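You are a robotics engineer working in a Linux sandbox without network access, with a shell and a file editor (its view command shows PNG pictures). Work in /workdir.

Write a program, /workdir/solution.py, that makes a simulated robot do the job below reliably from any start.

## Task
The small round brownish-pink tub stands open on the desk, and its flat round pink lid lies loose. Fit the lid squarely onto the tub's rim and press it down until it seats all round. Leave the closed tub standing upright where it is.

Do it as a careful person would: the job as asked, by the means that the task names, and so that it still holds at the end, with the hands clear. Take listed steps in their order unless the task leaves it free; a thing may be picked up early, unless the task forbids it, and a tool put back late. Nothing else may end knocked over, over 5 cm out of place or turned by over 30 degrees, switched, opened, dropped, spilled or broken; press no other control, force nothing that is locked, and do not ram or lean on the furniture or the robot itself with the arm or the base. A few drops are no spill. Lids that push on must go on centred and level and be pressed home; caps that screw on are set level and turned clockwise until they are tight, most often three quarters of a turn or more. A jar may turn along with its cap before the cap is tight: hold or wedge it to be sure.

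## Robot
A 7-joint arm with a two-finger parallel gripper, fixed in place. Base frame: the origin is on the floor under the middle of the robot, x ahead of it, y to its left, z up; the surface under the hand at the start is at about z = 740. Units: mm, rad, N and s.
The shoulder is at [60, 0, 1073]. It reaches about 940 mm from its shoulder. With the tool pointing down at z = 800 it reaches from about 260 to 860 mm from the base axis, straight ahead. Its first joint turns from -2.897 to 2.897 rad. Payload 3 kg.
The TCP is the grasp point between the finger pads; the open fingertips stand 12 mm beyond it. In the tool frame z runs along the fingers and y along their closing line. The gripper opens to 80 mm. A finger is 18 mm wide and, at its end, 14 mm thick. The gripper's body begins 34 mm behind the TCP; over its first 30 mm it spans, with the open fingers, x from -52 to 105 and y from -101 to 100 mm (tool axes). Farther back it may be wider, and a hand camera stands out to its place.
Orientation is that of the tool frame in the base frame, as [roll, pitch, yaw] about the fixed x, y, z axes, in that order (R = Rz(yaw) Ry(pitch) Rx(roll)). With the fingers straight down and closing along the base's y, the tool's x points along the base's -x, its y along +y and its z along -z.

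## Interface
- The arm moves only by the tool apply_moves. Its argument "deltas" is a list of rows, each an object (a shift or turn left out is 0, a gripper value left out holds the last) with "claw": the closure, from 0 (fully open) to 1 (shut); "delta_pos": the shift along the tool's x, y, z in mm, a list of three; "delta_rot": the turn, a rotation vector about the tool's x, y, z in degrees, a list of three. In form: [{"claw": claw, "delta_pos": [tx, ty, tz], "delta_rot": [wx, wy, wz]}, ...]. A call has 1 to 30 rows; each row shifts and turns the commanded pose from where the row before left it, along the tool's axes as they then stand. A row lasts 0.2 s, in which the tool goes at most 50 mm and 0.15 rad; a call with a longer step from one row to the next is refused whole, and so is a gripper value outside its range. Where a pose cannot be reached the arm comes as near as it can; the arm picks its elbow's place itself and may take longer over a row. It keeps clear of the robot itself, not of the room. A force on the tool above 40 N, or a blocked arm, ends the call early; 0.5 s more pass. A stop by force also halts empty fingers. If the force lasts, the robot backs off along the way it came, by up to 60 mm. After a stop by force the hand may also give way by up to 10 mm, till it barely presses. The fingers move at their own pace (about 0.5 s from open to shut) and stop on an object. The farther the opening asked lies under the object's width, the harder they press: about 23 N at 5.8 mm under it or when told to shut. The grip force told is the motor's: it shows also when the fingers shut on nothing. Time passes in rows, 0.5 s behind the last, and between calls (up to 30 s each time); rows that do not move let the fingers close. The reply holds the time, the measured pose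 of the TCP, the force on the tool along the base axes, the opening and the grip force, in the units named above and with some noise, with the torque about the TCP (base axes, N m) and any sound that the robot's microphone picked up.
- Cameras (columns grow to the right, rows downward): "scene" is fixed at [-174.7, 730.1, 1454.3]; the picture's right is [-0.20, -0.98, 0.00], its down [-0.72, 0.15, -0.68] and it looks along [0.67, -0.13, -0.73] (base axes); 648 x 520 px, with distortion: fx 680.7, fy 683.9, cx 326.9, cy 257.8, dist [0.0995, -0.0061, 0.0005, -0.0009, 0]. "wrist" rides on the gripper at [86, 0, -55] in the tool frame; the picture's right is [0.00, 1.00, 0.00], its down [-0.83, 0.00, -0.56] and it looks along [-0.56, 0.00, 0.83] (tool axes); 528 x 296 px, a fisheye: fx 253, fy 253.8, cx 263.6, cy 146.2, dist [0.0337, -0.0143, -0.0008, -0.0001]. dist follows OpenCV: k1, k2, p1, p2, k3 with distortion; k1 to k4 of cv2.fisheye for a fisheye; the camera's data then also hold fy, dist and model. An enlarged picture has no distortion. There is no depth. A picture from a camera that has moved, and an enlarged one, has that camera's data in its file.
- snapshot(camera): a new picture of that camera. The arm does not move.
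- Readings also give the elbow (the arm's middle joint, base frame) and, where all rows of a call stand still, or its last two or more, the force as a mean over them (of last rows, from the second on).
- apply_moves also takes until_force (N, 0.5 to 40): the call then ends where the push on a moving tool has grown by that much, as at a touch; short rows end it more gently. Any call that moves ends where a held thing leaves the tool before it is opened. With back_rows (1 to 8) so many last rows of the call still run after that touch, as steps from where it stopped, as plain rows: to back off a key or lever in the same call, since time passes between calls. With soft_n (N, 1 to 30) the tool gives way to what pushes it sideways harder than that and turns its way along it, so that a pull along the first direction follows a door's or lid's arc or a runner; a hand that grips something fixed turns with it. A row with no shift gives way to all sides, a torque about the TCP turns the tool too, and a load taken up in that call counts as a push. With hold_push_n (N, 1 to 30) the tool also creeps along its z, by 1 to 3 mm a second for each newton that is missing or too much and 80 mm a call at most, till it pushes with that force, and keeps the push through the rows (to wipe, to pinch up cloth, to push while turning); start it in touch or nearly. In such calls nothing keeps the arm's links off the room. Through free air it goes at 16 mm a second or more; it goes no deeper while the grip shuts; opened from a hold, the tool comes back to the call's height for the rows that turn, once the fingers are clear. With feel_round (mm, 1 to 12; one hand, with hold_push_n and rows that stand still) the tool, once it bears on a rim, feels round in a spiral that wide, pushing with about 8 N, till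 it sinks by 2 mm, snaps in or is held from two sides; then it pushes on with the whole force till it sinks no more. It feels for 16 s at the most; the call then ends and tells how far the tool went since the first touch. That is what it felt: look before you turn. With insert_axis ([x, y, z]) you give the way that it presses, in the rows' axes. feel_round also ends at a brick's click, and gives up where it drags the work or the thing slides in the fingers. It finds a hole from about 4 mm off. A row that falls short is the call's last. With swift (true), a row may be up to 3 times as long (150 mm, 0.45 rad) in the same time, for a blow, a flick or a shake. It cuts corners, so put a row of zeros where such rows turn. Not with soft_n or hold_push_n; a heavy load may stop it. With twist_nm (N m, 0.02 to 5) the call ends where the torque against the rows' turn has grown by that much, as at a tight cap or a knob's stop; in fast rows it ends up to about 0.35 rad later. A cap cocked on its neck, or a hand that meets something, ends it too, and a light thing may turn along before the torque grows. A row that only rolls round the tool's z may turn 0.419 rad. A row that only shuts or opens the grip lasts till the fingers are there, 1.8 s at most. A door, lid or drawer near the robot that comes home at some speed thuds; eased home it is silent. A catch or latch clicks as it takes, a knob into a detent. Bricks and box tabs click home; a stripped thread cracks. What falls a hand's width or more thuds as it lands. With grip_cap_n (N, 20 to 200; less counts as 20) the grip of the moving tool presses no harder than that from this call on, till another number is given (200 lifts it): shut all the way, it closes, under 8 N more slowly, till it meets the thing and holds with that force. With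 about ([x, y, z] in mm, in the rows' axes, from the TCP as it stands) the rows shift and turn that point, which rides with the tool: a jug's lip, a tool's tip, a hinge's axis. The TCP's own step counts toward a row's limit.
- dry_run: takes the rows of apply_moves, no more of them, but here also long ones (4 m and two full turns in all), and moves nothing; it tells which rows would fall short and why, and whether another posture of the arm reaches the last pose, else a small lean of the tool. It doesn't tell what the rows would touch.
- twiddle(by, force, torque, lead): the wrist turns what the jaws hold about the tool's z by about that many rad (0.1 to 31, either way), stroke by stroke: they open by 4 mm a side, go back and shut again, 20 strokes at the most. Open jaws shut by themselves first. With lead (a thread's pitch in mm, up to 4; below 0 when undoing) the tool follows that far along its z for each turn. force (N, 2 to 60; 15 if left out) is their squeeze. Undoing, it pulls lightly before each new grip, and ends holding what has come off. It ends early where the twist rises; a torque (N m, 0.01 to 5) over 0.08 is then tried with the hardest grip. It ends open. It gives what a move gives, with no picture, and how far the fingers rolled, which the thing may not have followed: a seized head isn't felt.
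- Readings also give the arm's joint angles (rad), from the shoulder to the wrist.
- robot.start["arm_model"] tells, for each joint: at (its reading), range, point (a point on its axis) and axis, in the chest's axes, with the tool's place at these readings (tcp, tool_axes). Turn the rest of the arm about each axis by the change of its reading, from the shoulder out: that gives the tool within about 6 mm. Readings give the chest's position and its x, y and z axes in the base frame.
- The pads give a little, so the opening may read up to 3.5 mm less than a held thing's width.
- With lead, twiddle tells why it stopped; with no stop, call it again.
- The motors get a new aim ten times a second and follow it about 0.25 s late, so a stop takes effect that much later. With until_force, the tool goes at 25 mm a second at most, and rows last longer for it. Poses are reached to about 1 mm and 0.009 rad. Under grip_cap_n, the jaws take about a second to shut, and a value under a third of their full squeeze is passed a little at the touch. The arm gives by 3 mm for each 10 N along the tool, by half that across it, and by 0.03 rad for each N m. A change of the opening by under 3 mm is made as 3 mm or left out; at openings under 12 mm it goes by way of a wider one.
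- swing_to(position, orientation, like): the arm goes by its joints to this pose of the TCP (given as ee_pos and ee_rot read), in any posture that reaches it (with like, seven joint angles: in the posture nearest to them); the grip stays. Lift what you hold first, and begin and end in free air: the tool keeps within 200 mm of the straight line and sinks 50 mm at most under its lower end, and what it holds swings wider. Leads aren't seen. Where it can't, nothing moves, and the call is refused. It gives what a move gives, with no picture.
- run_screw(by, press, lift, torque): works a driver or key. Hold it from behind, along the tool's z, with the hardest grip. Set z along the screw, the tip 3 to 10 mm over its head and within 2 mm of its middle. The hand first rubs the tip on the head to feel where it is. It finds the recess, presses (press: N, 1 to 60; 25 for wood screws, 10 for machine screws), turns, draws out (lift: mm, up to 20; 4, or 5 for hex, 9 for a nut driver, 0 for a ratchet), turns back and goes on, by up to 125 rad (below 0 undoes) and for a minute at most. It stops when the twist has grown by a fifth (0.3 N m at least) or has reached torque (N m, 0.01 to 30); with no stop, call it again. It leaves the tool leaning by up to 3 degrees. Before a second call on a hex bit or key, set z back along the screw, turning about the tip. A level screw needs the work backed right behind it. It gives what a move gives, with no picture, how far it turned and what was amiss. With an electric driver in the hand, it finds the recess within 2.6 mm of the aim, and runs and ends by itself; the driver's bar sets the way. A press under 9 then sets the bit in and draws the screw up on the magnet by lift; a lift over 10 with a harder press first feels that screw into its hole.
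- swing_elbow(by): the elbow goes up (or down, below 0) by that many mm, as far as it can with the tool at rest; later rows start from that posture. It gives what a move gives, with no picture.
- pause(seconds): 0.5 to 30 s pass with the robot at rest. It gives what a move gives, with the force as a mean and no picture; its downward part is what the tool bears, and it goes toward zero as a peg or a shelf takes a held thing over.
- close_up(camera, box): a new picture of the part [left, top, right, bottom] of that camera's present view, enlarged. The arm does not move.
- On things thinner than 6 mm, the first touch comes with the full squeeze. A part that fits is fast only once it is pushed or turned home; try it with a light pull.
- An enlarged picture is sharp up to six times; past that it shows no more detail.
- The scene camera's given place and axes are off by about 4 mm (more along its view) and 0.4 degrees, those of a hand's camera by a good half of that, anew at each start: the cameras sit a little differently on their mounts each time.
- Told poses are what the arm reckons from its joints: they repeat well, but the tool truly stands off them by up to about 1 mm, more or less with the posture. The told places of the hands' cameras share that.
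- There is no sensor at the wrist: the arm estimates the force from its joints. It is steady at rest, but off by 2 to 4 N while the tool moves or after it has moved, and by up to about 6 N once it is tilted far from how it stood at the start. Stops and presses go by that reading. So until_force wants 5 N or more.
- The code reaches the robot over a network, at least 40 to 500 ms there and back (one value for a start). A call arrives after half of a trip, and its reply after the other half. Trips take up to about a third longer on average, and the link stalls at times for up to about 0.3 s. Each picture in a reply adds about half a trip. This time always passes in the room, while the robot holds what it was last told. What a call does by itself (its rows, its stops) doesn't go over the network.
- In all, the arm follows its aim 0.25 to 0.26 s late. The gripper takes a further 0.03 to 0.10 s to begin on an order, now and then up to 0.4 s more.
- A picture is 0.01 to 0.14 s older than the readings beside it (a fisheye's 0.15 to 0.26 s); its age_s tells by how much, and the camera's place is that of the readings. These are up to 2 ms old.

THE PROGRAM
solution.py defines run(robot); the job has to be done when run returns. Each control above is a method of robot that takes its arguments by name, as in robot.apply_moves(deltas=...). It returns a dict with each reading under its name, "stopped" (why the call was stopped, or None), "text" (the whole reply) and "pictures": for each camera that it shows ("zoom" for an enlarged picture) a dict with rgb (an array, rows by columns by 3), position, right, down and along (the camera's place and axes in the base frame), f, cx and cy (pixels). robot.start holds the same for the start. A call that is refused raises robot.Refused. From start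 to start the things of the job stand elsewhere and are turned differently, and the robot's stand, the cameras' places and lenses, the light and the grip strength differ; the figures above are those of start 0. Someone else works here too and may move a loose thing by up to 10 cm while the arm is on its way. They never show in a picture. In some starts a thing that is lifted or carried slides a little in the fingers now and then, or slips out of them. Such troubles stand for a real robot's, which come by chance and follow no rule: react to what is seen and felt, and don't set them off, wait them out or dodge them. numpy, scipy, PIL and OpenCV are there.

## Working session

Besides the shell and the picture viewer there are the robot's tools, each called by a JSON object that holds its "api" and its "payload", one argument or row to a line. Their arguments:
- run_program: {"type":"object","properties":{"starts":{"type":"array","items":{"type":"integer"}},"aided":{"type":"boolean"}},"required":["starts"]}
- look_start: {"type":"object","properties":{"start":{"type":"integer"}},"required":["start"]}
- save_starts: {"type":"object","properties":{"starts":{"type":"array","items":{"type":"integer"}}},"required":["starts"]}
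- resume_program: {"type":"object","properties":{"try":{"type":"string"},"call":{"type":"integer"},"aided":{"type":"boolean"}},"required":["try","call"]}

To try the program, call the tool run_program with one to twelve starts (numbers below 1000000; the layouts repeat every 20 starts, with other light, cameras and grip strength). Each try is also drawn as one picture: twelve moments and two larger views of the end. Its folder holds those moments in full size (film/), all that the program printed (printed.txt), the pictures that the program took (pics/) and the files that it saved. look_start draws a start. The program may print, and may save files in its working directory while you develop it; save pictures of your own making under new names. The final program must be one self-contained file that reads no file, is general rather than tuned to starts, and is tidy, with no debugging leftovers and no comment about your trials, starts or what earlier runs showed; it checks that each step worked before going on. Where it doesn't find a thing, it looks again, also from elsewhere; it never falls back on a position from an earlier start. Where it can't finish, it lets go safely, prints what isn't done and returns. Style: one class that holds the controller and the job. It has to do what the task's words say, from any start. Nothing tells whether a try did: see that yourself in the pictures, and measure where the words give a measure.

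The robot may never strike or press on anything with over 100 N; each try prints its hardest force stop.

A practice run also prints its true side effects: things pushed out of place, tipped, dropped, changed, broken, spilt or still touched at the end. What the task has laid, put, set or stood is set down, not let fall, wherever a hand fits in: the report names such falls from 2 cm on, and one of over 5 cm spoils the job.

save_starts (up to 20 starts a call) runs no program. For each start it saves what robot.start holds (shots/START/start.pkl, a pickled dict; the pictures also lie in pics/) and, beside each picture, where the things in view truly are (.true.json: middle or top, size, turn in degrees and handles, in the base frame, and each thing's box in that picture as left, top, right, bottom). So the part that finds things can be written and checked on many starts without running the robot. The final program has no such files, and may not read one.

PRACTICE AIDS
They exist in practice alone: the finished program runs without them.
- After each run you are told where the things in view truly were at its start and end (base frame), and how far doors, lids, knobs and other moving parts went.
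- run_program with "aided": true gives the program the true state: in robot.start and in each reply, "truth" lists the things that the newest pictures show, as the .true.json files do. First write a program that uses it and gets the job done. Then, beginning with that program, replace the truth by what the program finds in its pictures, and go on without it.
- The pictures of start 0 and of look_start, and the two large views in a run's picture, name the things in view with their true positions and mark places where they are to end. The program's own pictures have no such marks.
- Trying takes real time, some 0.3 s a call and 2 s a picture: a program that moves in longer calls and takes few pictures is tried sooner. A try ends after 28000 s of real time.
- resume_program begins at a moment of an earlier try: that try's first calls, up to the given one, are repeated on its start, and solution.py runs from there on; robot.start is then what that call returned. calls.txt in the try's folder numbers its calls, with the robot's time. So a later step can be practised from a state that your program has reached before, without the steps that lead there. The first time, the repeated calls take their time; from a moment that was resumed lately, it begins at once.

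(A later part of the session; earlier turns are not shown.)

View /workdir/m_scene0.png

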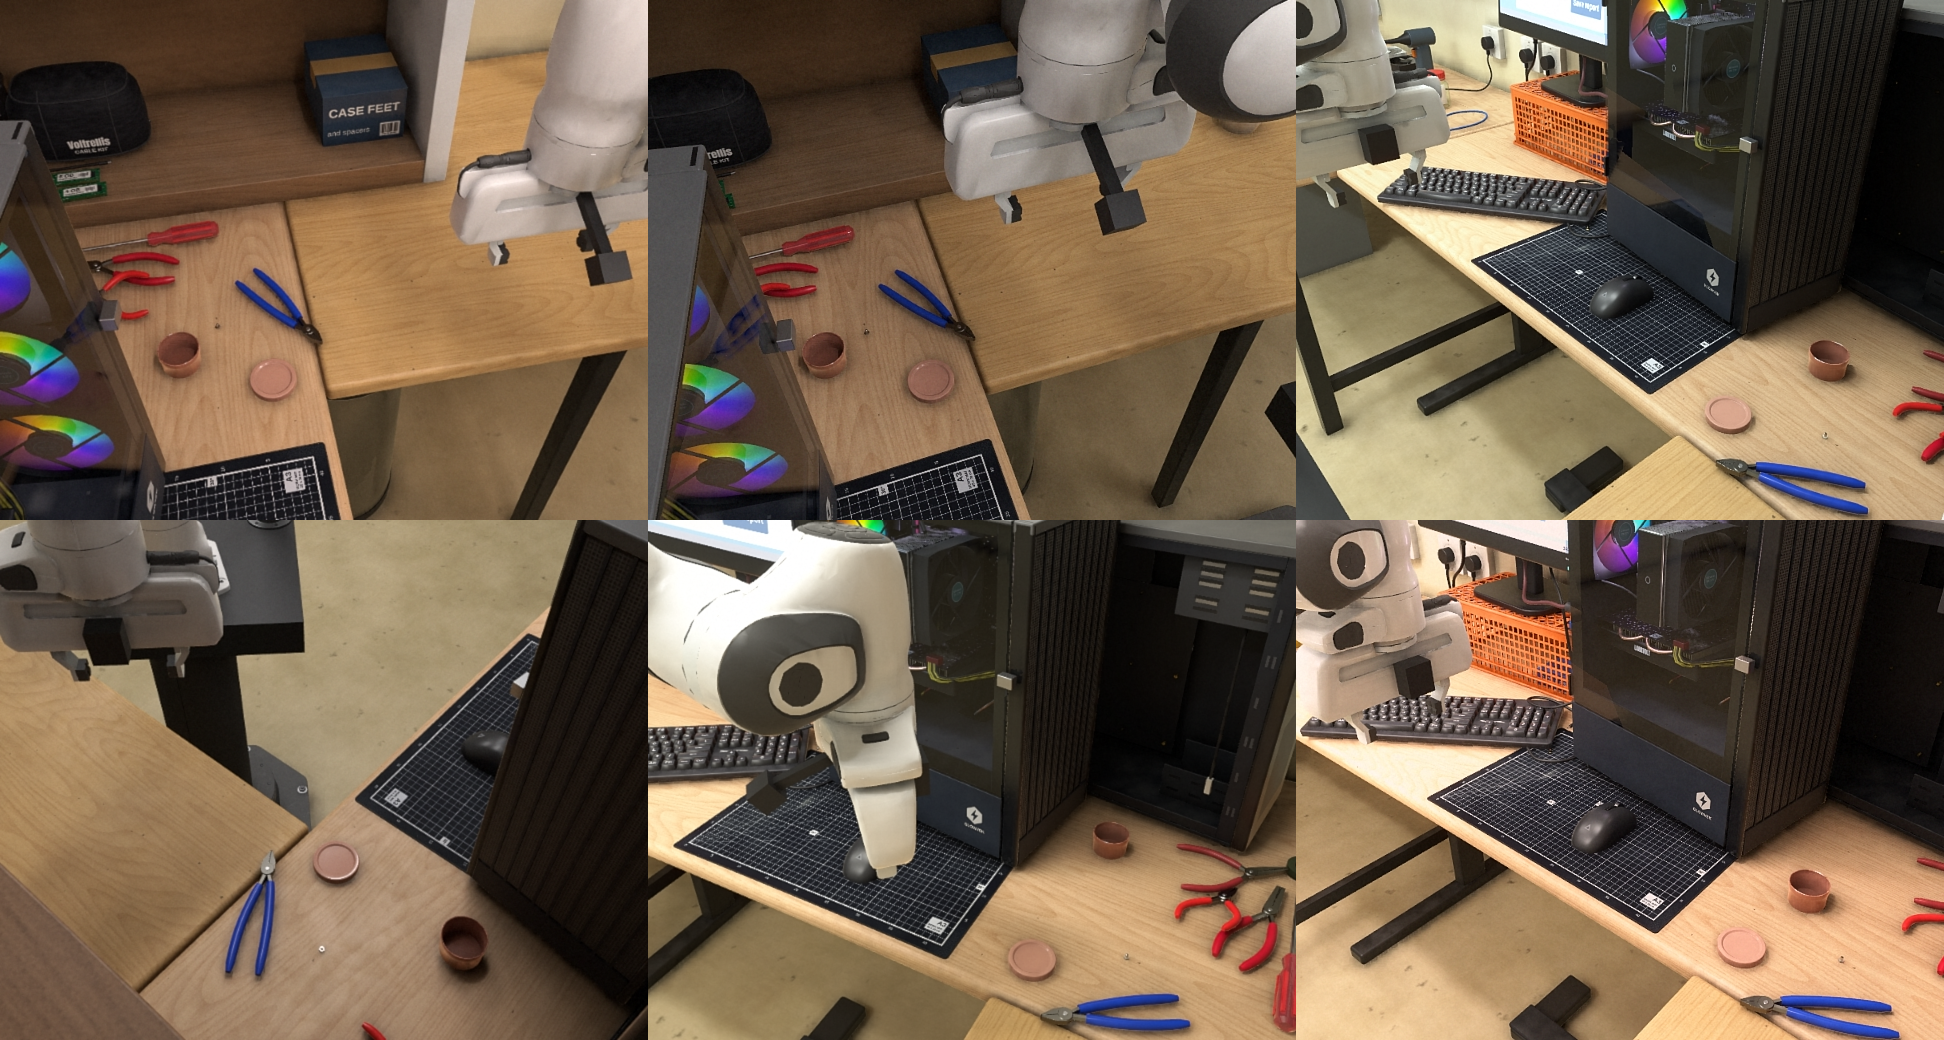

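View /workdir/m_scene1.png

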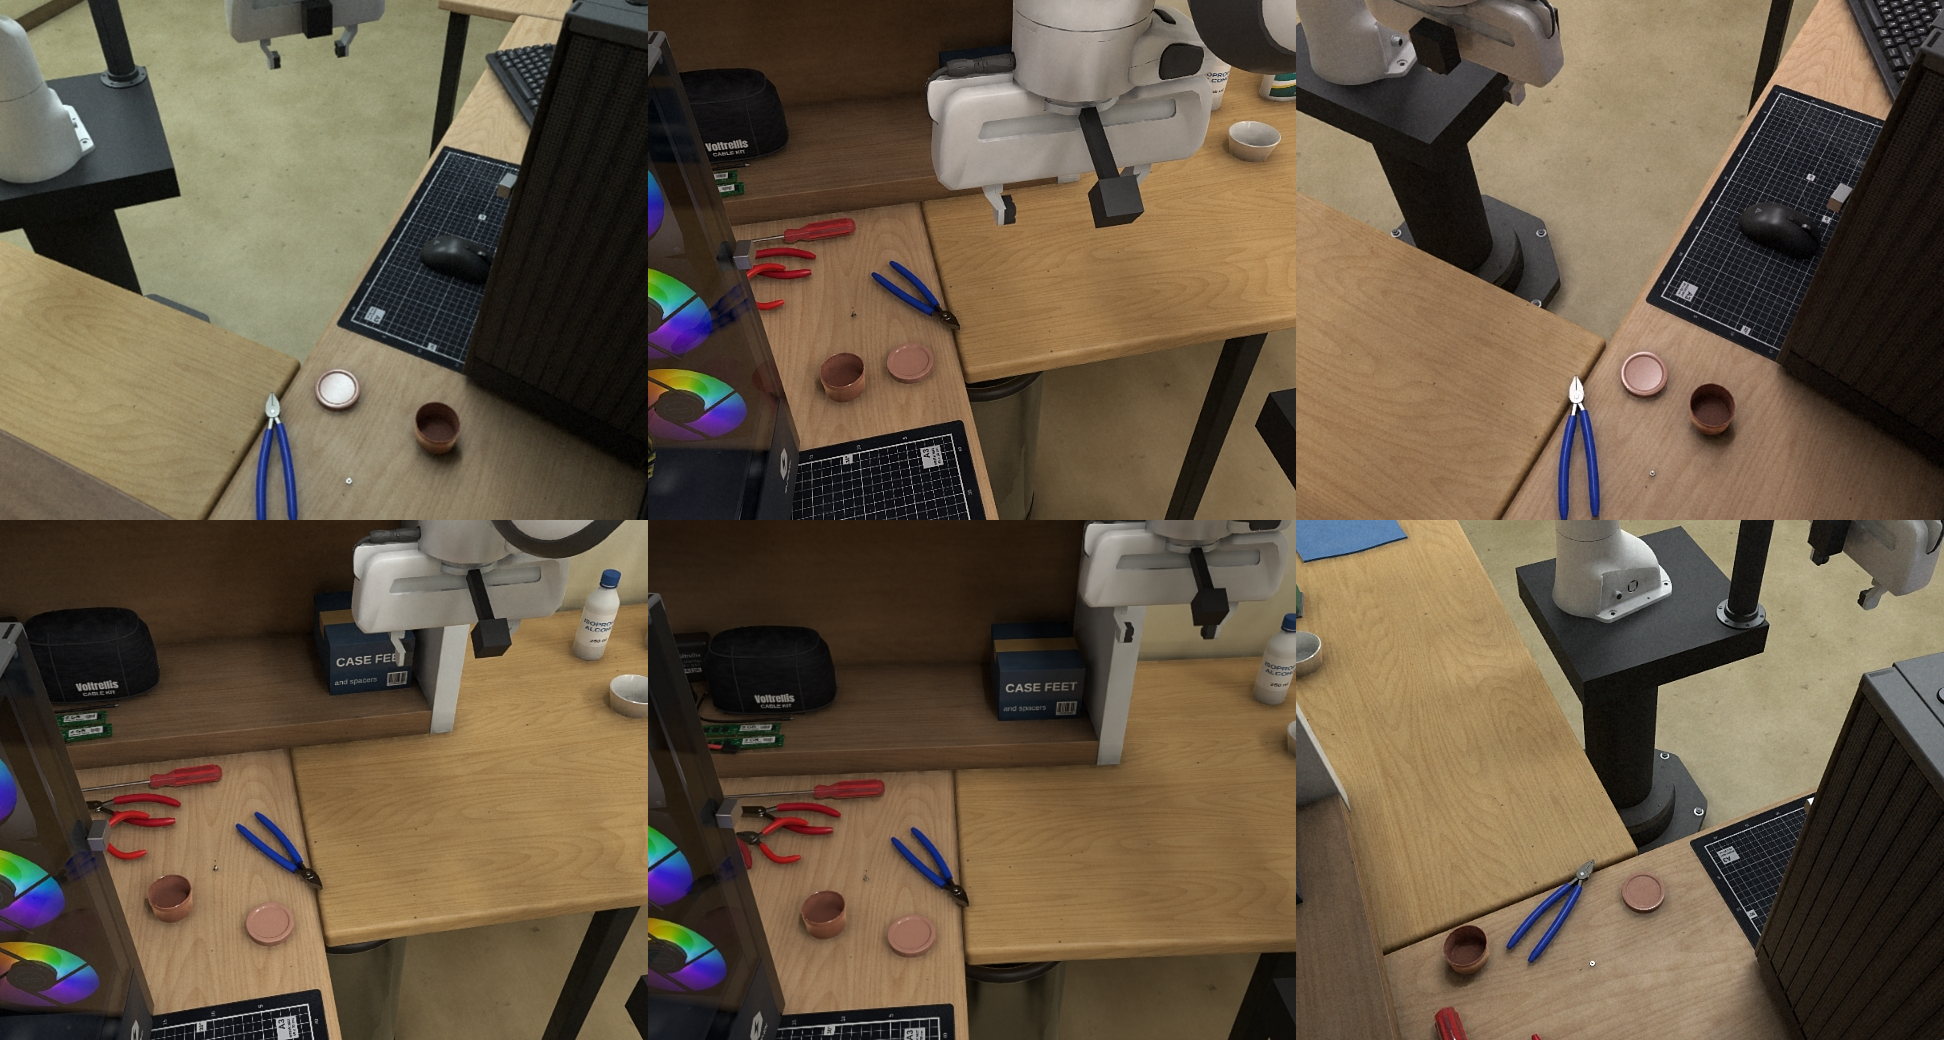

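View /workdir/m_scene2.png

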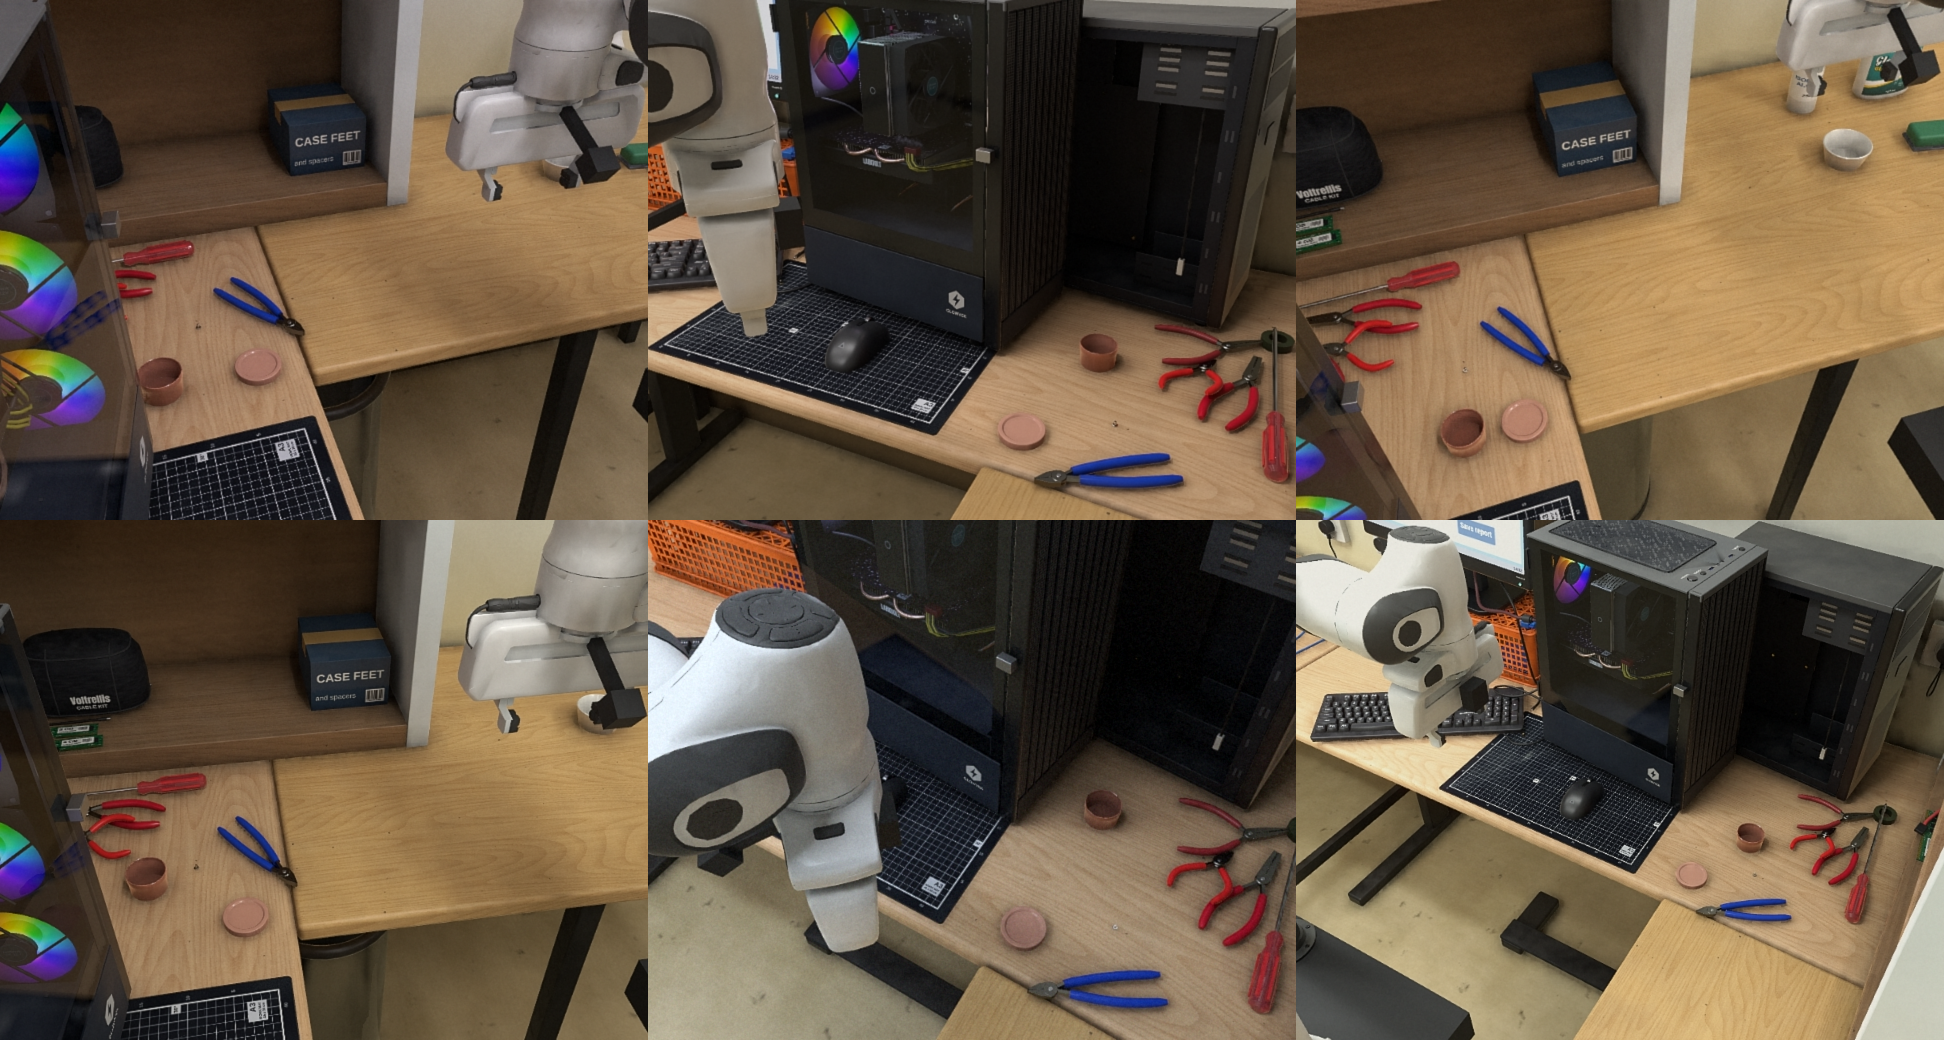

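View /workdir/m_wrist.png

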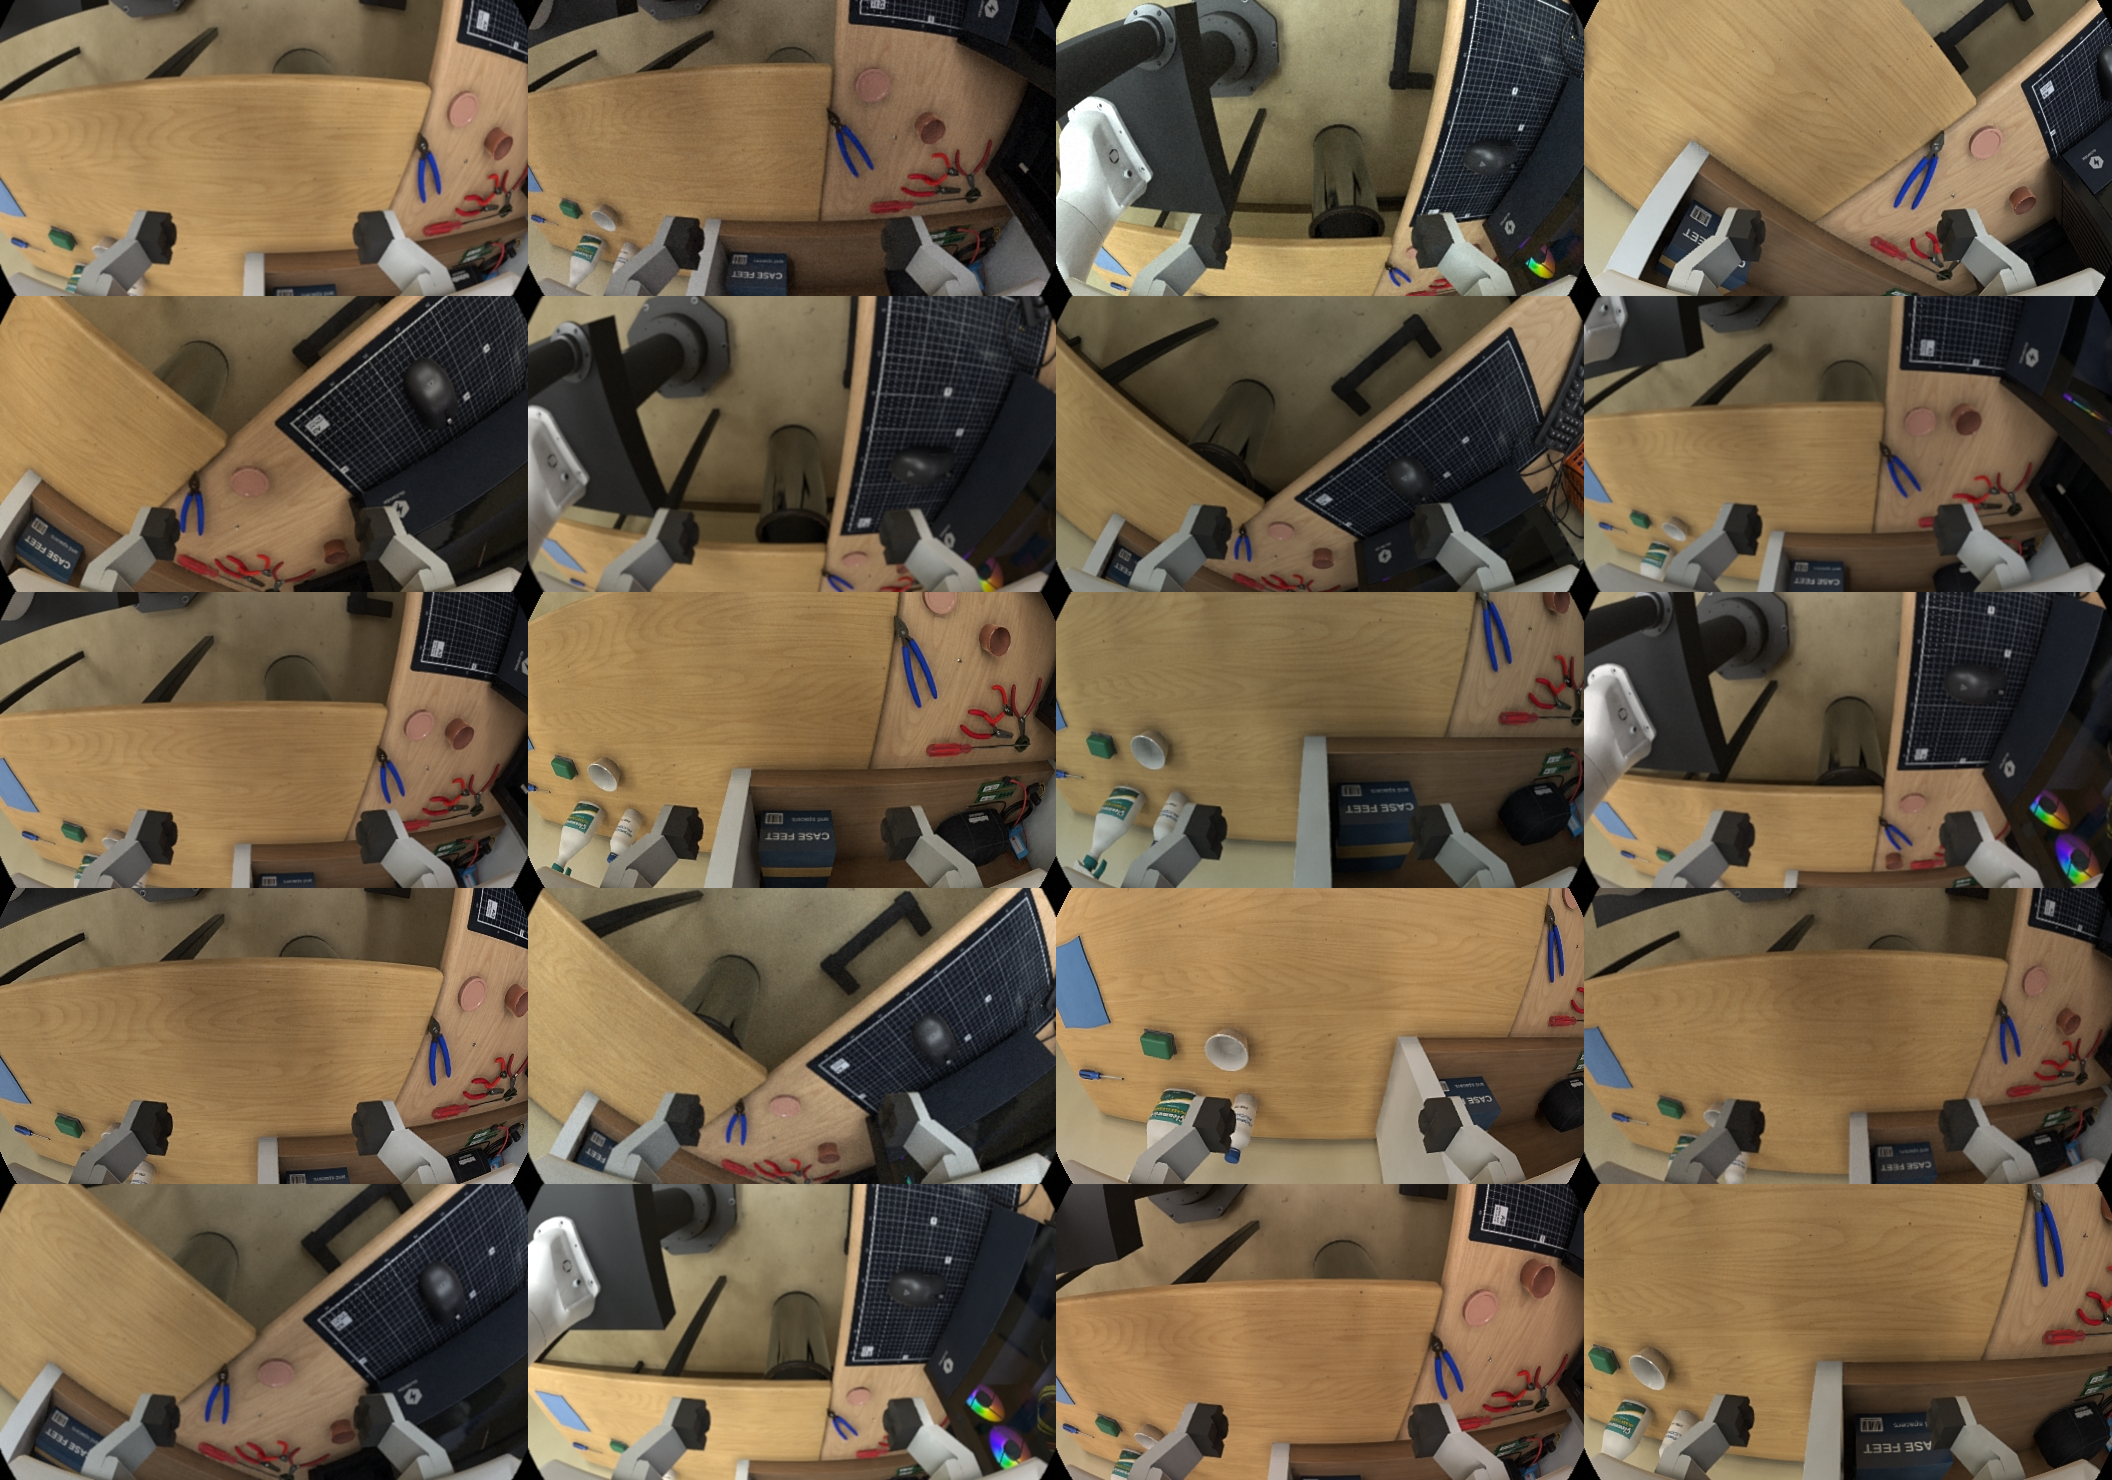

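```bash
cd /workdir
python3 -c "
import pickle, json, numpy as np
for s in range(20):
    t=json.load(open(f'shots/{s}/pics/000_scene.true.json'))['things']
    tub=[x for x in t if x['name']=='small tub'][0]['centre']
    lid=[x for x in t if x['name']=='lid' and x['size'][0]>50]
    r=np.hypot(tub[0]-60,tub[1])
    rl=np.hypot(lid[0]['centre'][0]-60,lid[0]['centre'][1]) if lid else np.nan
    out=[]
    for th in (0,10,20,25,30,35,40,45):
        a=np.radians(th); z=780
        out.append(round(719.4-np.hypot(r-207*np.sin(a)-88*np.cos(a), z+207*np.cos(a)-88*np.sin(a)-1073)))
    print(s,round(r),np.round(rl),out)
"
python3 -c "
from PIL import Image
im=Image.new('RGB',(1500,600))
im.paste(Image.open('/workdir/shots/4/pics/000_scene.png').crop((60,150,330,400)).resize((648,600),Image.LANCZOS),(0,0))
im.paste(Image.open('/workdir/shots/18/pics/000_scene.png').resize((748,600),Image.LANCZOS),(700,0))
im.save('/workdir/tmp.png')"
```

```text
0 863 746.0 [-61, -29, -2, 9, 18, 25, 30, 32]
1 782 652.0 [20, 52, 78, 88, 97, 103, 107, 109]
2 816 nan [-13, 19, 45, 56, 64, 71, 75, 78]
3 782 619.0 [20, 52, 78, 89, 97, 103, 108, 109]
4 802 574.0 [0, 32, 58, 68, 77, 84, 88, 90]
5 775 nan [27, 58, 84, 95, 103, 109, 114, 115]
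6 818 696.0 [-15, 17, 43, 54, 62, 69, 73, 76]
7 721 652.0 [81, 112, 138, 148, 156, 162, 165, 166]
8 800 717.0 [2, 34, 60, 71, 79, 86, 90, 92]
9 773 652.0 [29, 61, 87, 97, 106, 112, 116, 118]
10 741 636.0 [61, 93, 118, 129, 137, 143, 147, 148]
11 723 636.0 [79, 110, 135, 146, 154, 159, 163, 164]
12 805 699.0 [-3, 29, 55, 66, 74, 81, 85, 87]
13 843 666.0 [-41, -9, 18, 28, 37, 44, 49, 51]
14 766 nan [36, 68, 94, 104, 113, 119, 123, 124]
15 835 699.0 [-33, -1, 26, 36, 45, 52, 57, 59]
16 882 685.0 [-79, -47, -20, -9, 0, 7, 12, 15]
17 809 nan [-6, 26, 52, 62, 71, 78, 82, 84]
18 798 732.0 [4, 36, 62, 73, 81, 88, 92, 94]
19 763 652.0 [39, 70, 96, 107, 115, 121, 125, 127]
```

View /workdir/tmp.png

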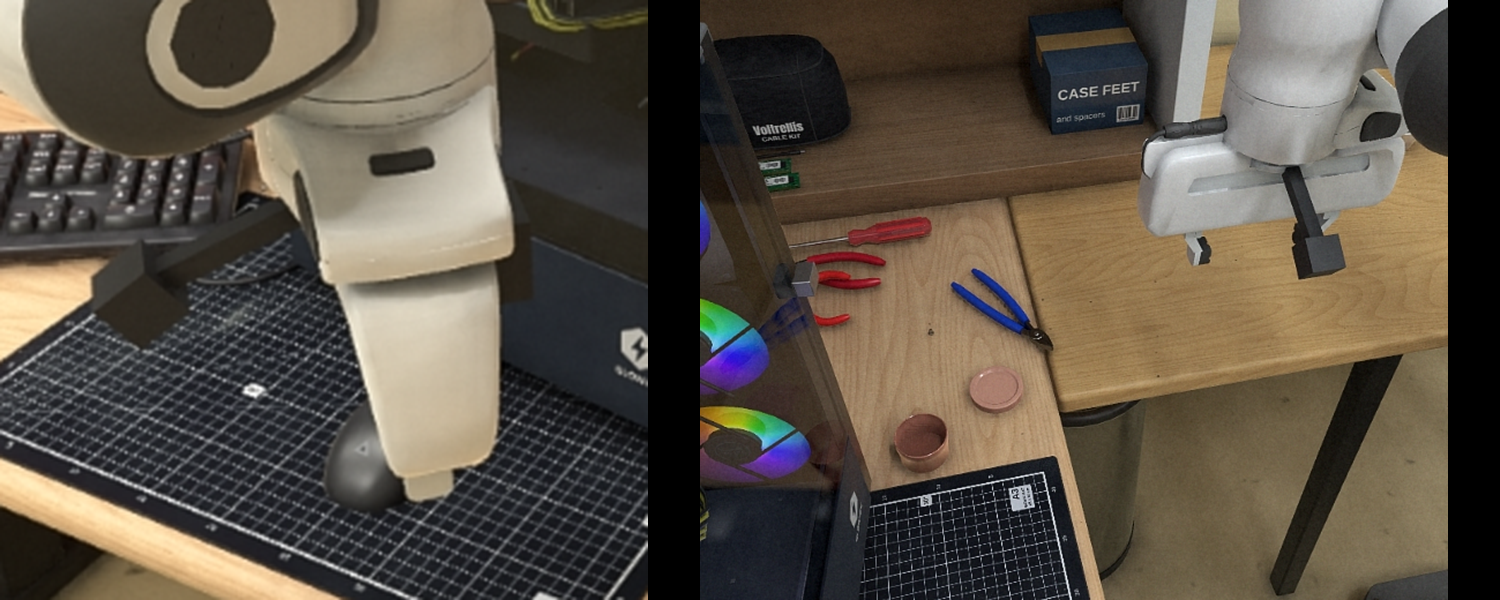

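```bash
cd /workdir; mkdir -p dev; cat > dev/base.py <<'EOF'
import numpy as np, cv2
from scipy.spatial.transform import Rotation as Rot

def pose(r):
    return np.array(r['ee_pos'],float), Rot.from_euler('xyz',r['ee_rot']).as_matrix()
def lean(az,tilt):
    out=np.array([np.cos(az),np.sin(az),0]); up=np.array([0,0,1.])
    z=np.sin(tilt)*out-np.cos(tilt)*up; x=np.cos(tilt)*out+np.sin(tilt)*up
    return np.column_stack([x,np.cross(z,x),z])
class B:
    def __init__(s,robot):
        s.robot=robot; s.r=robot.start; s.truth={}
        s.note(s.r)
    def note(s,r):
        if 'ee_pos' in r: s.r=r
        for t in r.get('truth') or []:
            if 'size' in t and (t['name']=='small tub' or (t['name']=='lid' and t['size'][0]>50)): s.truth[t['name']]=t
        return r
    def rows(s,p0,R0,p1,R1,step=40,astep=0.14):
        rv=Rot.from_matrix(R0.T@R1).as_rotvec()
        n=max(1,int(np.ceil(max(np.linalg.norm(p1-p0)/step,np.linalg.norm(rv)/astep))))
        out=[];R=R0
        for i in range(n):
            out.append({'delta_pos':(R.T@(p1-p0)/n).tolist(),'delta_rot':np.degrees(rv/n).tolist()})
            R=R@Rot.from_rotvec(rv/n).as_matrix()
        return out
    def go(s,p1,R1=None,step=40,hold=0,**kw):
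        p0,R0=pose(s.r)
        if R1 is None: R1=R0
        rows=s.rows(p0,R0,np.array(p1,float),R1,step)+[{}]*hold
        for i in range(0,len(rows),30):
            s.note(s.robot.apply_moves(deltas=rows[i:i+30],**kw))
        p,R=pose(s.r)
        print('go',np.round(p1,1),'err',np.round(p-p1,1),np.round(np.degrees(Rot.from_matrix(R@R1.T).as_rotvec()),2),'q',s.r['joint angles'],'F',s.r['wrist_force'],'w',s.r['grip_width'],s.r['stopped'],'t',s.r['clock'])
        return s.r
    def roll(s,a):
        n=int(np.ceil(abs(a)/0.4))
        s.note(s.robot.apply_moves(deltas=[{'delta_rot':[0,0,np.degrees(a/n)]}]*n))
        print('roll',s.r['text'])
    def zoom(s,cam,c,rad):
        pic=s.pics[cam]
        uv=project(pic,np.array(c,float)[None])[0]
        h=rad*pic['f']/np.linalg.norm(c-pic['position'])
        H,W=pic['rgb'].shape[:2]
        box=[max(0,uv[0]-h),max(0,uv[1]-h),min(W,uv[0]+h),min(H,uv[1]+h)]
        r=s.robot.close_up(camera=cam,box=[int(b) for b in box])
        z=r['pictures']['zoom']
        print('zoom',cam,box,{k:(v.shape if k=='rgb' else v) for k,v in z.items()})
        return z
def project(pic,P):
    d=P-pic['position']; x=d@pic['right']; y=d@pic['down']; z=d@pic['along']
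    m=pic.get('model'); k=pic.get('dist')
    if m=='fisheye':
        r=np.hypot(x,y)+1e-9; t=np.arctan2(r,z); td=t*(1+k[0]*t**2+k[1]*t**4+k[2]*t**6+k[3]*t**8)
        a,b=x/r*td,y/r*td
    else:
        a,b=x/z,y/z
        if m=='radial':
            r2=a*a+b*b; g=1+k[0]*r2+k[1]*r2**2+k[4]*r2**3
            a,b=a*g+2*k[2]*a*b+k[3]*(r2+2*a*a), b*g+k[2]*(r2+2*b*b)+2*k[3]*a*b
    return np.stack([pic['cx']+pic['f']*a,pic['cy']+pic.get('fy',pic['f'])*b],-1)
EOF
cat dev/base.py > solution.py; cat >> solution.py <<'EOF'
def run(robot):
    b=B(robot); b.pics=dict(robot.start['pictures'])
    lid=np.array(b.truth['lid']['centre']); tub=np.array(b.truth['small tub']['centre'])
    p,R=pose(b.r)
    b.zoom('scene',lid,50); b.zoom('scene',tub,50); b.zoom('scene',p+[0,0,50],130)
    az=np.arctan2(lid[1],lid[0]-60)
    q7=b.r['joint angles'][6]
    b.roll(-np.pi-q7)
    print(b.r['pictures'].keys())
    T=np.radians(35)
    b.go(lid+[0,0,150],lean(az,T))
    b.go(lid+[0,0,60],lean(az,T))
    b.pics.update(b.r['pictures'])
    b.zoom('wrist',lid,45)
    b.zoom('scene',lid+[0,0,90],130)
    b.go(lid+[0,0,120],lean(az,T))
    az=np.arctan2(tub[1],tub[0]-60)
    b.go(tub+[0,0,110],lean(az,T))
    b.go(tub+[0,0,60],lean(az,T))
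    b.pics.update(b.r['pictures'])
    b.zoom('wrist',tub,45)
    print(b.r['text'])
EOF
```

```text
(no output)
```

{"api": "run_program", "payload": {
  "starts": [16],
  "aided": true
}}

```text
start 16: the program ran to its end; ended at 9 s after 12 calls; force stops 2, the hardest at 42 N; side effects: none; picture: runs/002_start16/film.png
truly, at the start (base frame, mm): small tub middle [863.0, 364.0, 756.0], turned -67.0 degrees; lid middle [707.0, 226.0, 745.0], turned -45.0 degrees; wireless mouse middle [563.0, 462.0, 761.0], turned -46.0 degrees; right mouse button middle [592.0, 471.0, 766.0], slid to -0.0 (shut 0.0, open 1.0); glass side door middle [627.0, 526.0, 1027.0], turned to -0.0 degrees (shut 0.0, open 110.0); scroll wheel middle [585.0, 484.0, 767.0], turned to -0.0 degrees (shut 0.0, open 360.0); wire nippers middle [771.0, 140.0, 746.0], turned -45.0 degrees; left mouse button middle [572.0, 491.0, 766.0], slid to -0.0 (shut 0.0, open 1.0); wire nippers handle middle [777.0, 117.0, 746.0], turned to -0.0 degrees (shut 0.0, open 32.0); case screw middle [817.0, 201.0, 743.0], turned -45.0 degrees; work mat middle [557.0, 523.0, 741.0], turned -45.0 degrees; cooler fan rotor middle [708.0, 583.0, 1071.0], turned to 0.0 degrees (shut 0.0, open 360.0); computer tower middle [712.0, 585.0, 969.0], turned -53.0 degrees
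truly, at the end (base frame, mm): small tub middle [863.0, 364.0, 756.0], turned -67.0 degrees; case screw middle [817.0, 201.0, 743.0], turned -45.0 degrees; lid middle [707.0, 226.0, 745.0], turned -45.0 degrees; small pliers middle [951.0, 249.0, 747.0], turned -45.0 degrees; wire nippers middle [771.0, 140.0, 746.0], turned -45.0 degrees; wire nippers handle middle [777.0, 117.0, 746.0], turned to -0.0 degrees (shut 0.0, open 32.0); small pliers handle middle [968.0, 221.0, 754.0], turned to 0.0 degrees (shut 0.0, open 32.0); combination pliers middle [985.0, 209.0, 746.0], turned -45.0 degrees; long-handled pliers handle middle [998.0, 278.0, 745.0], turned to 0.0 degrees (shut 0.0, open 32.0); combination pliers handle middle [984.0, 177.0, 746.0], turned to 0.0 degrees (shut 0.0, open 32.0); long-handled pliers middle [1029.0, 315.0, 745.0], turned -45.0 degrees; front panel plug middle [1033.0, 392.0, 822.0], turned -52.0 degrees; front panel lead middle [1034.0, 393.0, 945.0]; long screwdriver middle [1027.0, 179.0, 753.0], turned 140.0 degrees; right mouse button middle [592.0, 471.0, 766.0], slid to -0.0 (shut 0.0, open 1.0); wireless mouse middle [563.0, 462.0, 761.0], turned -46.0 degrees
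truly, parts that move: right mouse button slides from 0 (shut) to 1 (open) mm: -0 at the start, -0 to -0 on the way, -0 at the end; glass side door turns from 0 (shut) to 110 (open) degrees: -0 at the start, -0 to -0 on the way, -0 at the end; scroll wheel turns from 0 (shut) to 360 (open) degrees: -0 at the start, -0 to -0 on the way, -0 at the end; left mouse button slides from 0 (shut) to 1 (open) mm: -0 at the start, -0 to -0 on the way, -0 at the end; wire nippers handle turns from 0 (shut) to 32 (open) degrees: -0 at the start, -0 to -0 on the way, -0 at the end; cooler fan rotor turns from 0 (shut) to 360 (open) degrees: 0 at the start, 0 to 0 on the way, 0 at the end; small pliers handle turns from 0 (shut) to 32 (open) degrees: 0 at the start, 0 to 0 on the way, 0 at the end; combination pliers handle turns from 0 (shut) to 32 (open) degrees: 0 at the start, 0 to 0 on the way, 0 at the end
34506904), np.float64(160.85504519828032), np.float64(304.0351065265409), np.float64(219.11746827413083)] {'position': array([743.7, 238.4, 900. ]), 'right': array([ 0.3272, -0.945 , -0.0015]), 'down': array([-0.9448, -0.3272, -0.02  ]), 'along': array([ 0.0184,  0.0079, -0.9998]), 'f': 1969.7, 'cx': 175.6, 'cy': -81.9, 'age_s': 0.19, 'rgb': (528, 528, 3)}
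zoom scene [np.float64(268.97563717005244), np.float64(251.34204627087493), np.float64(494.06766266273075), np.float64(476.43407176355333)] {'position': array([ 542.8, -155.7, 1502.5]), 'right': array([ 0.9673, -0.2537,  0.    ]), 'down': array([-0.1932, -0.7366, -0.6482]), 'along': array([ 0.1645,  0.627 , -0.7615]), 'f': 1596.0, 'cx': 198.1, 'cy': 15.8, 'age_s': 0.043, 'rgb': (520, 648, 3)}
go [707. 226. 865.] err [-0.3  0.5 -0.2] [ 0.13 -0.15 -0.01] q [0.323, 0.599, -0.03, 2.065, -0.253, -0.141, -2.911] F [0.5, 2.4, 0.9] w 80.1 None t 6.9
go [863. 364. 866.] err [-70.8 -66.4   2.4] [ 0.7  -0.14 -1.39] q [0.265, 0.834, 0.112, 1.604, -0.267, 0.094, -2.967] F [0.0, -1.0, -1.3] w 80.1 stopped in row 5: the force on the tool passed its limit at 42 N (the readings are from after the stop); the commanded pose is now the measured one t 8.4
go [863. 364. 816.] err [-69.7 -68.3  49.1] [ 0.02 -0.12 -1.6 ] q [0.278, 0.84, 0.096, 1.6, -0.274, 0.096, -2.957] F [0.6, 1.5, 0.4] w 80.1 stopped in row 1: the force on the tool passed its limit at 40 N (the readings are from after the stop); the commanded pose is now the measured one t 9.2
zoom wrist [np.float64(320.29473611524804), np.float64(226.3757371853292), np.float64(363.330720974574), np.float64(269.41172204465516)] {'position': array([829.7, 310.4, 960.1]), 'right': array([ 3.854e-01, -9.228e-01,  1.000e-04]), 'down': array([-0.9226, -0.3853, -0.0166]), 'along': array([ 0.0153,  0.0064, -0.9999]), 'f': 1969.7, 'cx': -406.2, 'cy': -602.4, 'age_s': 0.209, 'rgb': (528, 528, 3)}
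clock: 9.2
ee_pos: [793.3, 295.7, 865.1]
ee_rot: [3.141, -0.613, 0.398]
wrist_force: [0.6, 1.5, 0.4]
torque: [0.01, 0.13, -0.2]
grip_width: 80.1
finger_force: 0.0
joint angles: [0.278, 0.84, 0.096, 1.6, -0.274, 0.096, -2.957]
elbow: [337.1, 87.1, 1223.1]
joints allow a turn about the tool's z of: [5.934, -1.222]
chest position: [0.0, 0.1, 1073.1]
chest axes: [[1.0, 0.0, 0.0], [0.0, 1.0, 0.0], [0.0, 0.0, 1.0]]
stops so far: 2, the hardest at 42 N
stopped in row 1: the force on the tool passed its limit at 40 N (the readings are from after the stop); the commanded pose is now the measured one
```

View /workdir/runs/002_start16/film.png

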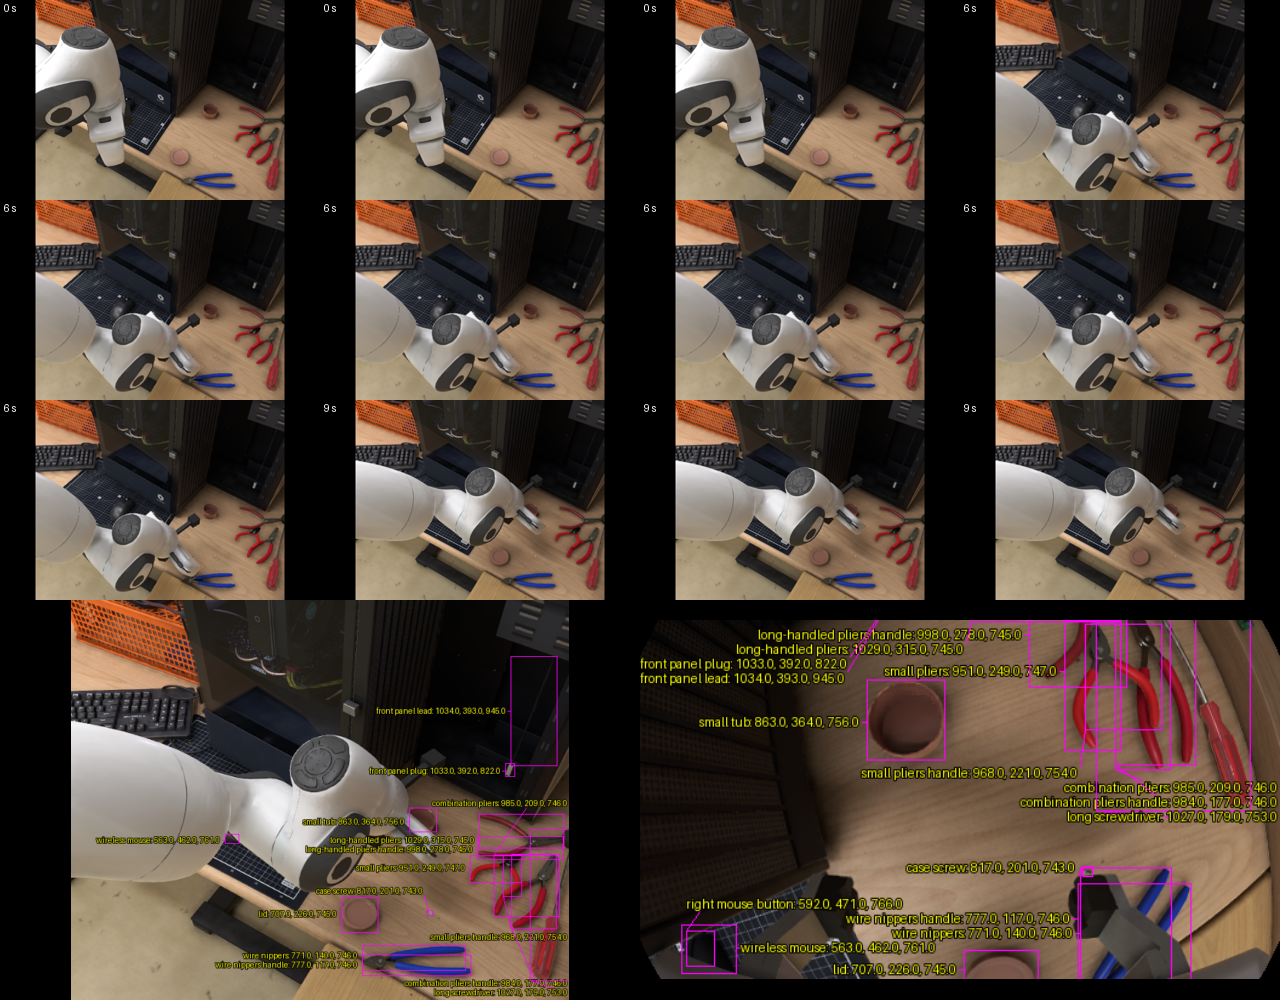

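```bash
cd /workdir/runs/002_start16; ls . pics film; cat calls.txt; cut -c1-260 printed.txt | head -30
```

```text
.:
calls.txt
film
film.png
pics
printed.txt
solution.py

film:
00_0s.png
01_0s.png
02_0s.png
03_6s.png
04_6s.png
05_6s.png
06_6s.png
07_6s.png
08_6s.png
09_9s.png
10_9s.png
11_9s.png

pics:
000_scene.json
000_scene.png
000_wrist.json
000_wrist.png
001_zoom.json
001_zoom.png
002_zoom.json
002_zoom.png
003_zoom.json
003_zoom.png
008_zoom.json
008_zoom.png
009_zoom.json
009_zoom.png
013_zoom.json
013_zoom.png
1 0.0 s close_up
2 0.1 s close_up
3 0.2 s close_up
4 2.6 s apply_moves
5 4.4 s apply_moves
6 5.8 s apply_moves
7 5.8 s close_up
8 5.9 s close_up
9 6.9 s apply_moves
10 8.4 s apply_moves
11 9.2 s apply_moves
12 9.2 s close_up
zoom scene [np.float64(337.77617905438586), np.float64(363.6323595629824), np.float64(416.56265434415826), np.float64(442.4188348527548)] {'position': array([ 542.8, -155.7, 1502.5]), 'right': array([ 0.9673, -0.2537,  0.    ]), 'down': array([-0.1932, -0.7366
zoom scene [np.float64(419.8767532016848), np.float64(250.92854263451125), np.float64(490.466670882676), np.float64(321.51846031550247)] {'position': array([ 542.8, -155.7, 1502.5]), 'right': array([ 0.9673, -0.2537,  0.    ]), 'down': array([-0.1932, -0.7366,
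zoom scene [np.float64(47.99846029976632), np.float64(168.99410616894207), np.float64(340.1086747334748), np.float64(461.10432060265055)] {'position': array([ 542.8, -155.7, 1502.5]), 'right': array([ 0.9673, -0.2537,  0.    ]), 'down': array([-0.1932, -0.7366
roll clock: 2.6
ee_pos: [519.2, 209.2, 969.0]
ee_rot: [-3.138, 0.0, 0.438]
wrist_force: [0.9, -0.1, 1.4]
torque: [-0.1, -0.07, -0.15]
grip_width: 80.1
finger_force: 0.0
joint angles: [0.284, 0.012, 0.141, 2.342, 0.003, 0.789, -3.154]
elbow: [139.0, 35.0, 1388.0]
joints allow a turn about the tool's z of: [5.061, -0.349]
chest position: [0.1, -0.0, 1073.0]
chest axes: [[1.0, 0.0, 0.0], [0.0, 1.0, 0.0], [0.0, 0.0, 1.0]]
dict_keys([])
go [707. 226. 895.] err [ 0.9 -2.7  1.1] [-0.37  0.11 -0.45] q [0.319, 0.524, -0.014, 2.084, -0.187, -0.075, -2.972] F [1.4, 0.6, 1.8] w 80.1 None t 4.4
go [707. 226. 805.] err [-0.1  0.3 -0.3] [ 0.17 -0.25 -0.01] q [0.36, 0.749, -0.063, 2.011, -0.211, -0.237, -2.93] F [-0.6, 1.7, -1.1] w 80.1 None t 5.8
zoom wrist [np.float64(245.7726834506904), np.float64(160.85504519828032), np.float64(304.0351065265409), np.float64(219.11746827413083)] {'position': array([743.7, 238.4, 900. ]), 'right': array([ 0.3272, -0.945 , -0.0015]), 'down': array([-0.9448, -0.3272, -
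zoom scene [np.float64(268.97563717005244), np.float64(251.34204627087493), np.float64(494.06766266273075), np.float64(476.43407176355333)] {'position': array([ 542.8, -155.7, 1502.5]), 'right': array([ 0.9673, -0.2537,  0.    ]), 'down': array([-0.1932, -0.73
go [707. 226. 865.] err [-0.3  0.5 -0.2] [ 0.13 -0.15 -0.01] q [0.323, 0.599, -0.03, 2.065, -0.253, -0.141, -2.911] F [0.5, 2.4, 0.9] w 80.1 None t 6.9
go [863. 364. 866.] err [-70.8 -66.4   2.4] [ 0.7  -0.14 -1.39] q [0.265, 0.834, 0.112, 1.604, -0.267, 0.094, -2.967] F [0.0, -1.0, -1.3] w 80.1 stopped in row 5: the force on the tool passed its limit at 42 N (the readings are from after the stop); the comman
go [863. 364. 816.] err [-69.7 -68.3  49.1] [ 0.02 -0.12 -1.6 ] q [0.278, 0.84, 0.096, 1.6, -0.274, 0.096, -2.957] F [0.6, 1.5, 0.4] w 80.1 stopped in row 1: the force on the tool passed its limit at 40 N (the readings are from after the stop); the commanded p
zoom wrist [np.float64(320.29473611524804), np.float64(226.3757371853292), np.float64(363.330720974574), np.float64(269.41172204465516)] {'position': array([829.7, 310.4, 960.1]), 'right': array([ 3.854e-01, -9.228e-01,  1.000e-04]), 'down': array([-0.9226, -0
clock: 9.2
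ee_pos: [793.3, 295.7, 865.1]
ee_rot: [3.141, -0.613, 0.398]
wrist_force: [0.6, 1.5, 0.4]
torque: [0.01, 0.13, -0.2]
grip_width: 80.1
```

```bash
cd /workdir/runs/002_start16/pics; python3 -c "
from PIL import Image
im=Image.new('RGB',(648*3,1056))
for i,n in enumerate(['001','002','003','008','013','009']):
    im.paste(Image.open(n+'_zoom.png'),((i%3)*648,(i//3)*528))
im.save('/workdir/tmp.png')"; cat 001_zoom.json; echo; cat 008_zoom.json
```

```text
{"position": [542.8, -155.7, 1502.5], "right": [0.9673, -0.2537, 0.0], "down": [-0.1932, -0.7366, -0.6482], "along": [0.1645, 0.627, -0.7615], "f": 4552.9, "cx": -6.7, "cy": -697.4, "age_s": 0.047}
{"position": [743.7, 238.4, 900.0], "right": [0.3272, -0.945, -0.0015], "down": [-0.9448, -0.3272, -0.02], "along": [0.0184, 0.0079, -0.9998], "f": 1969.7, "cx": 175.6, "cy": -81.9, "age_s": 0.19}
```

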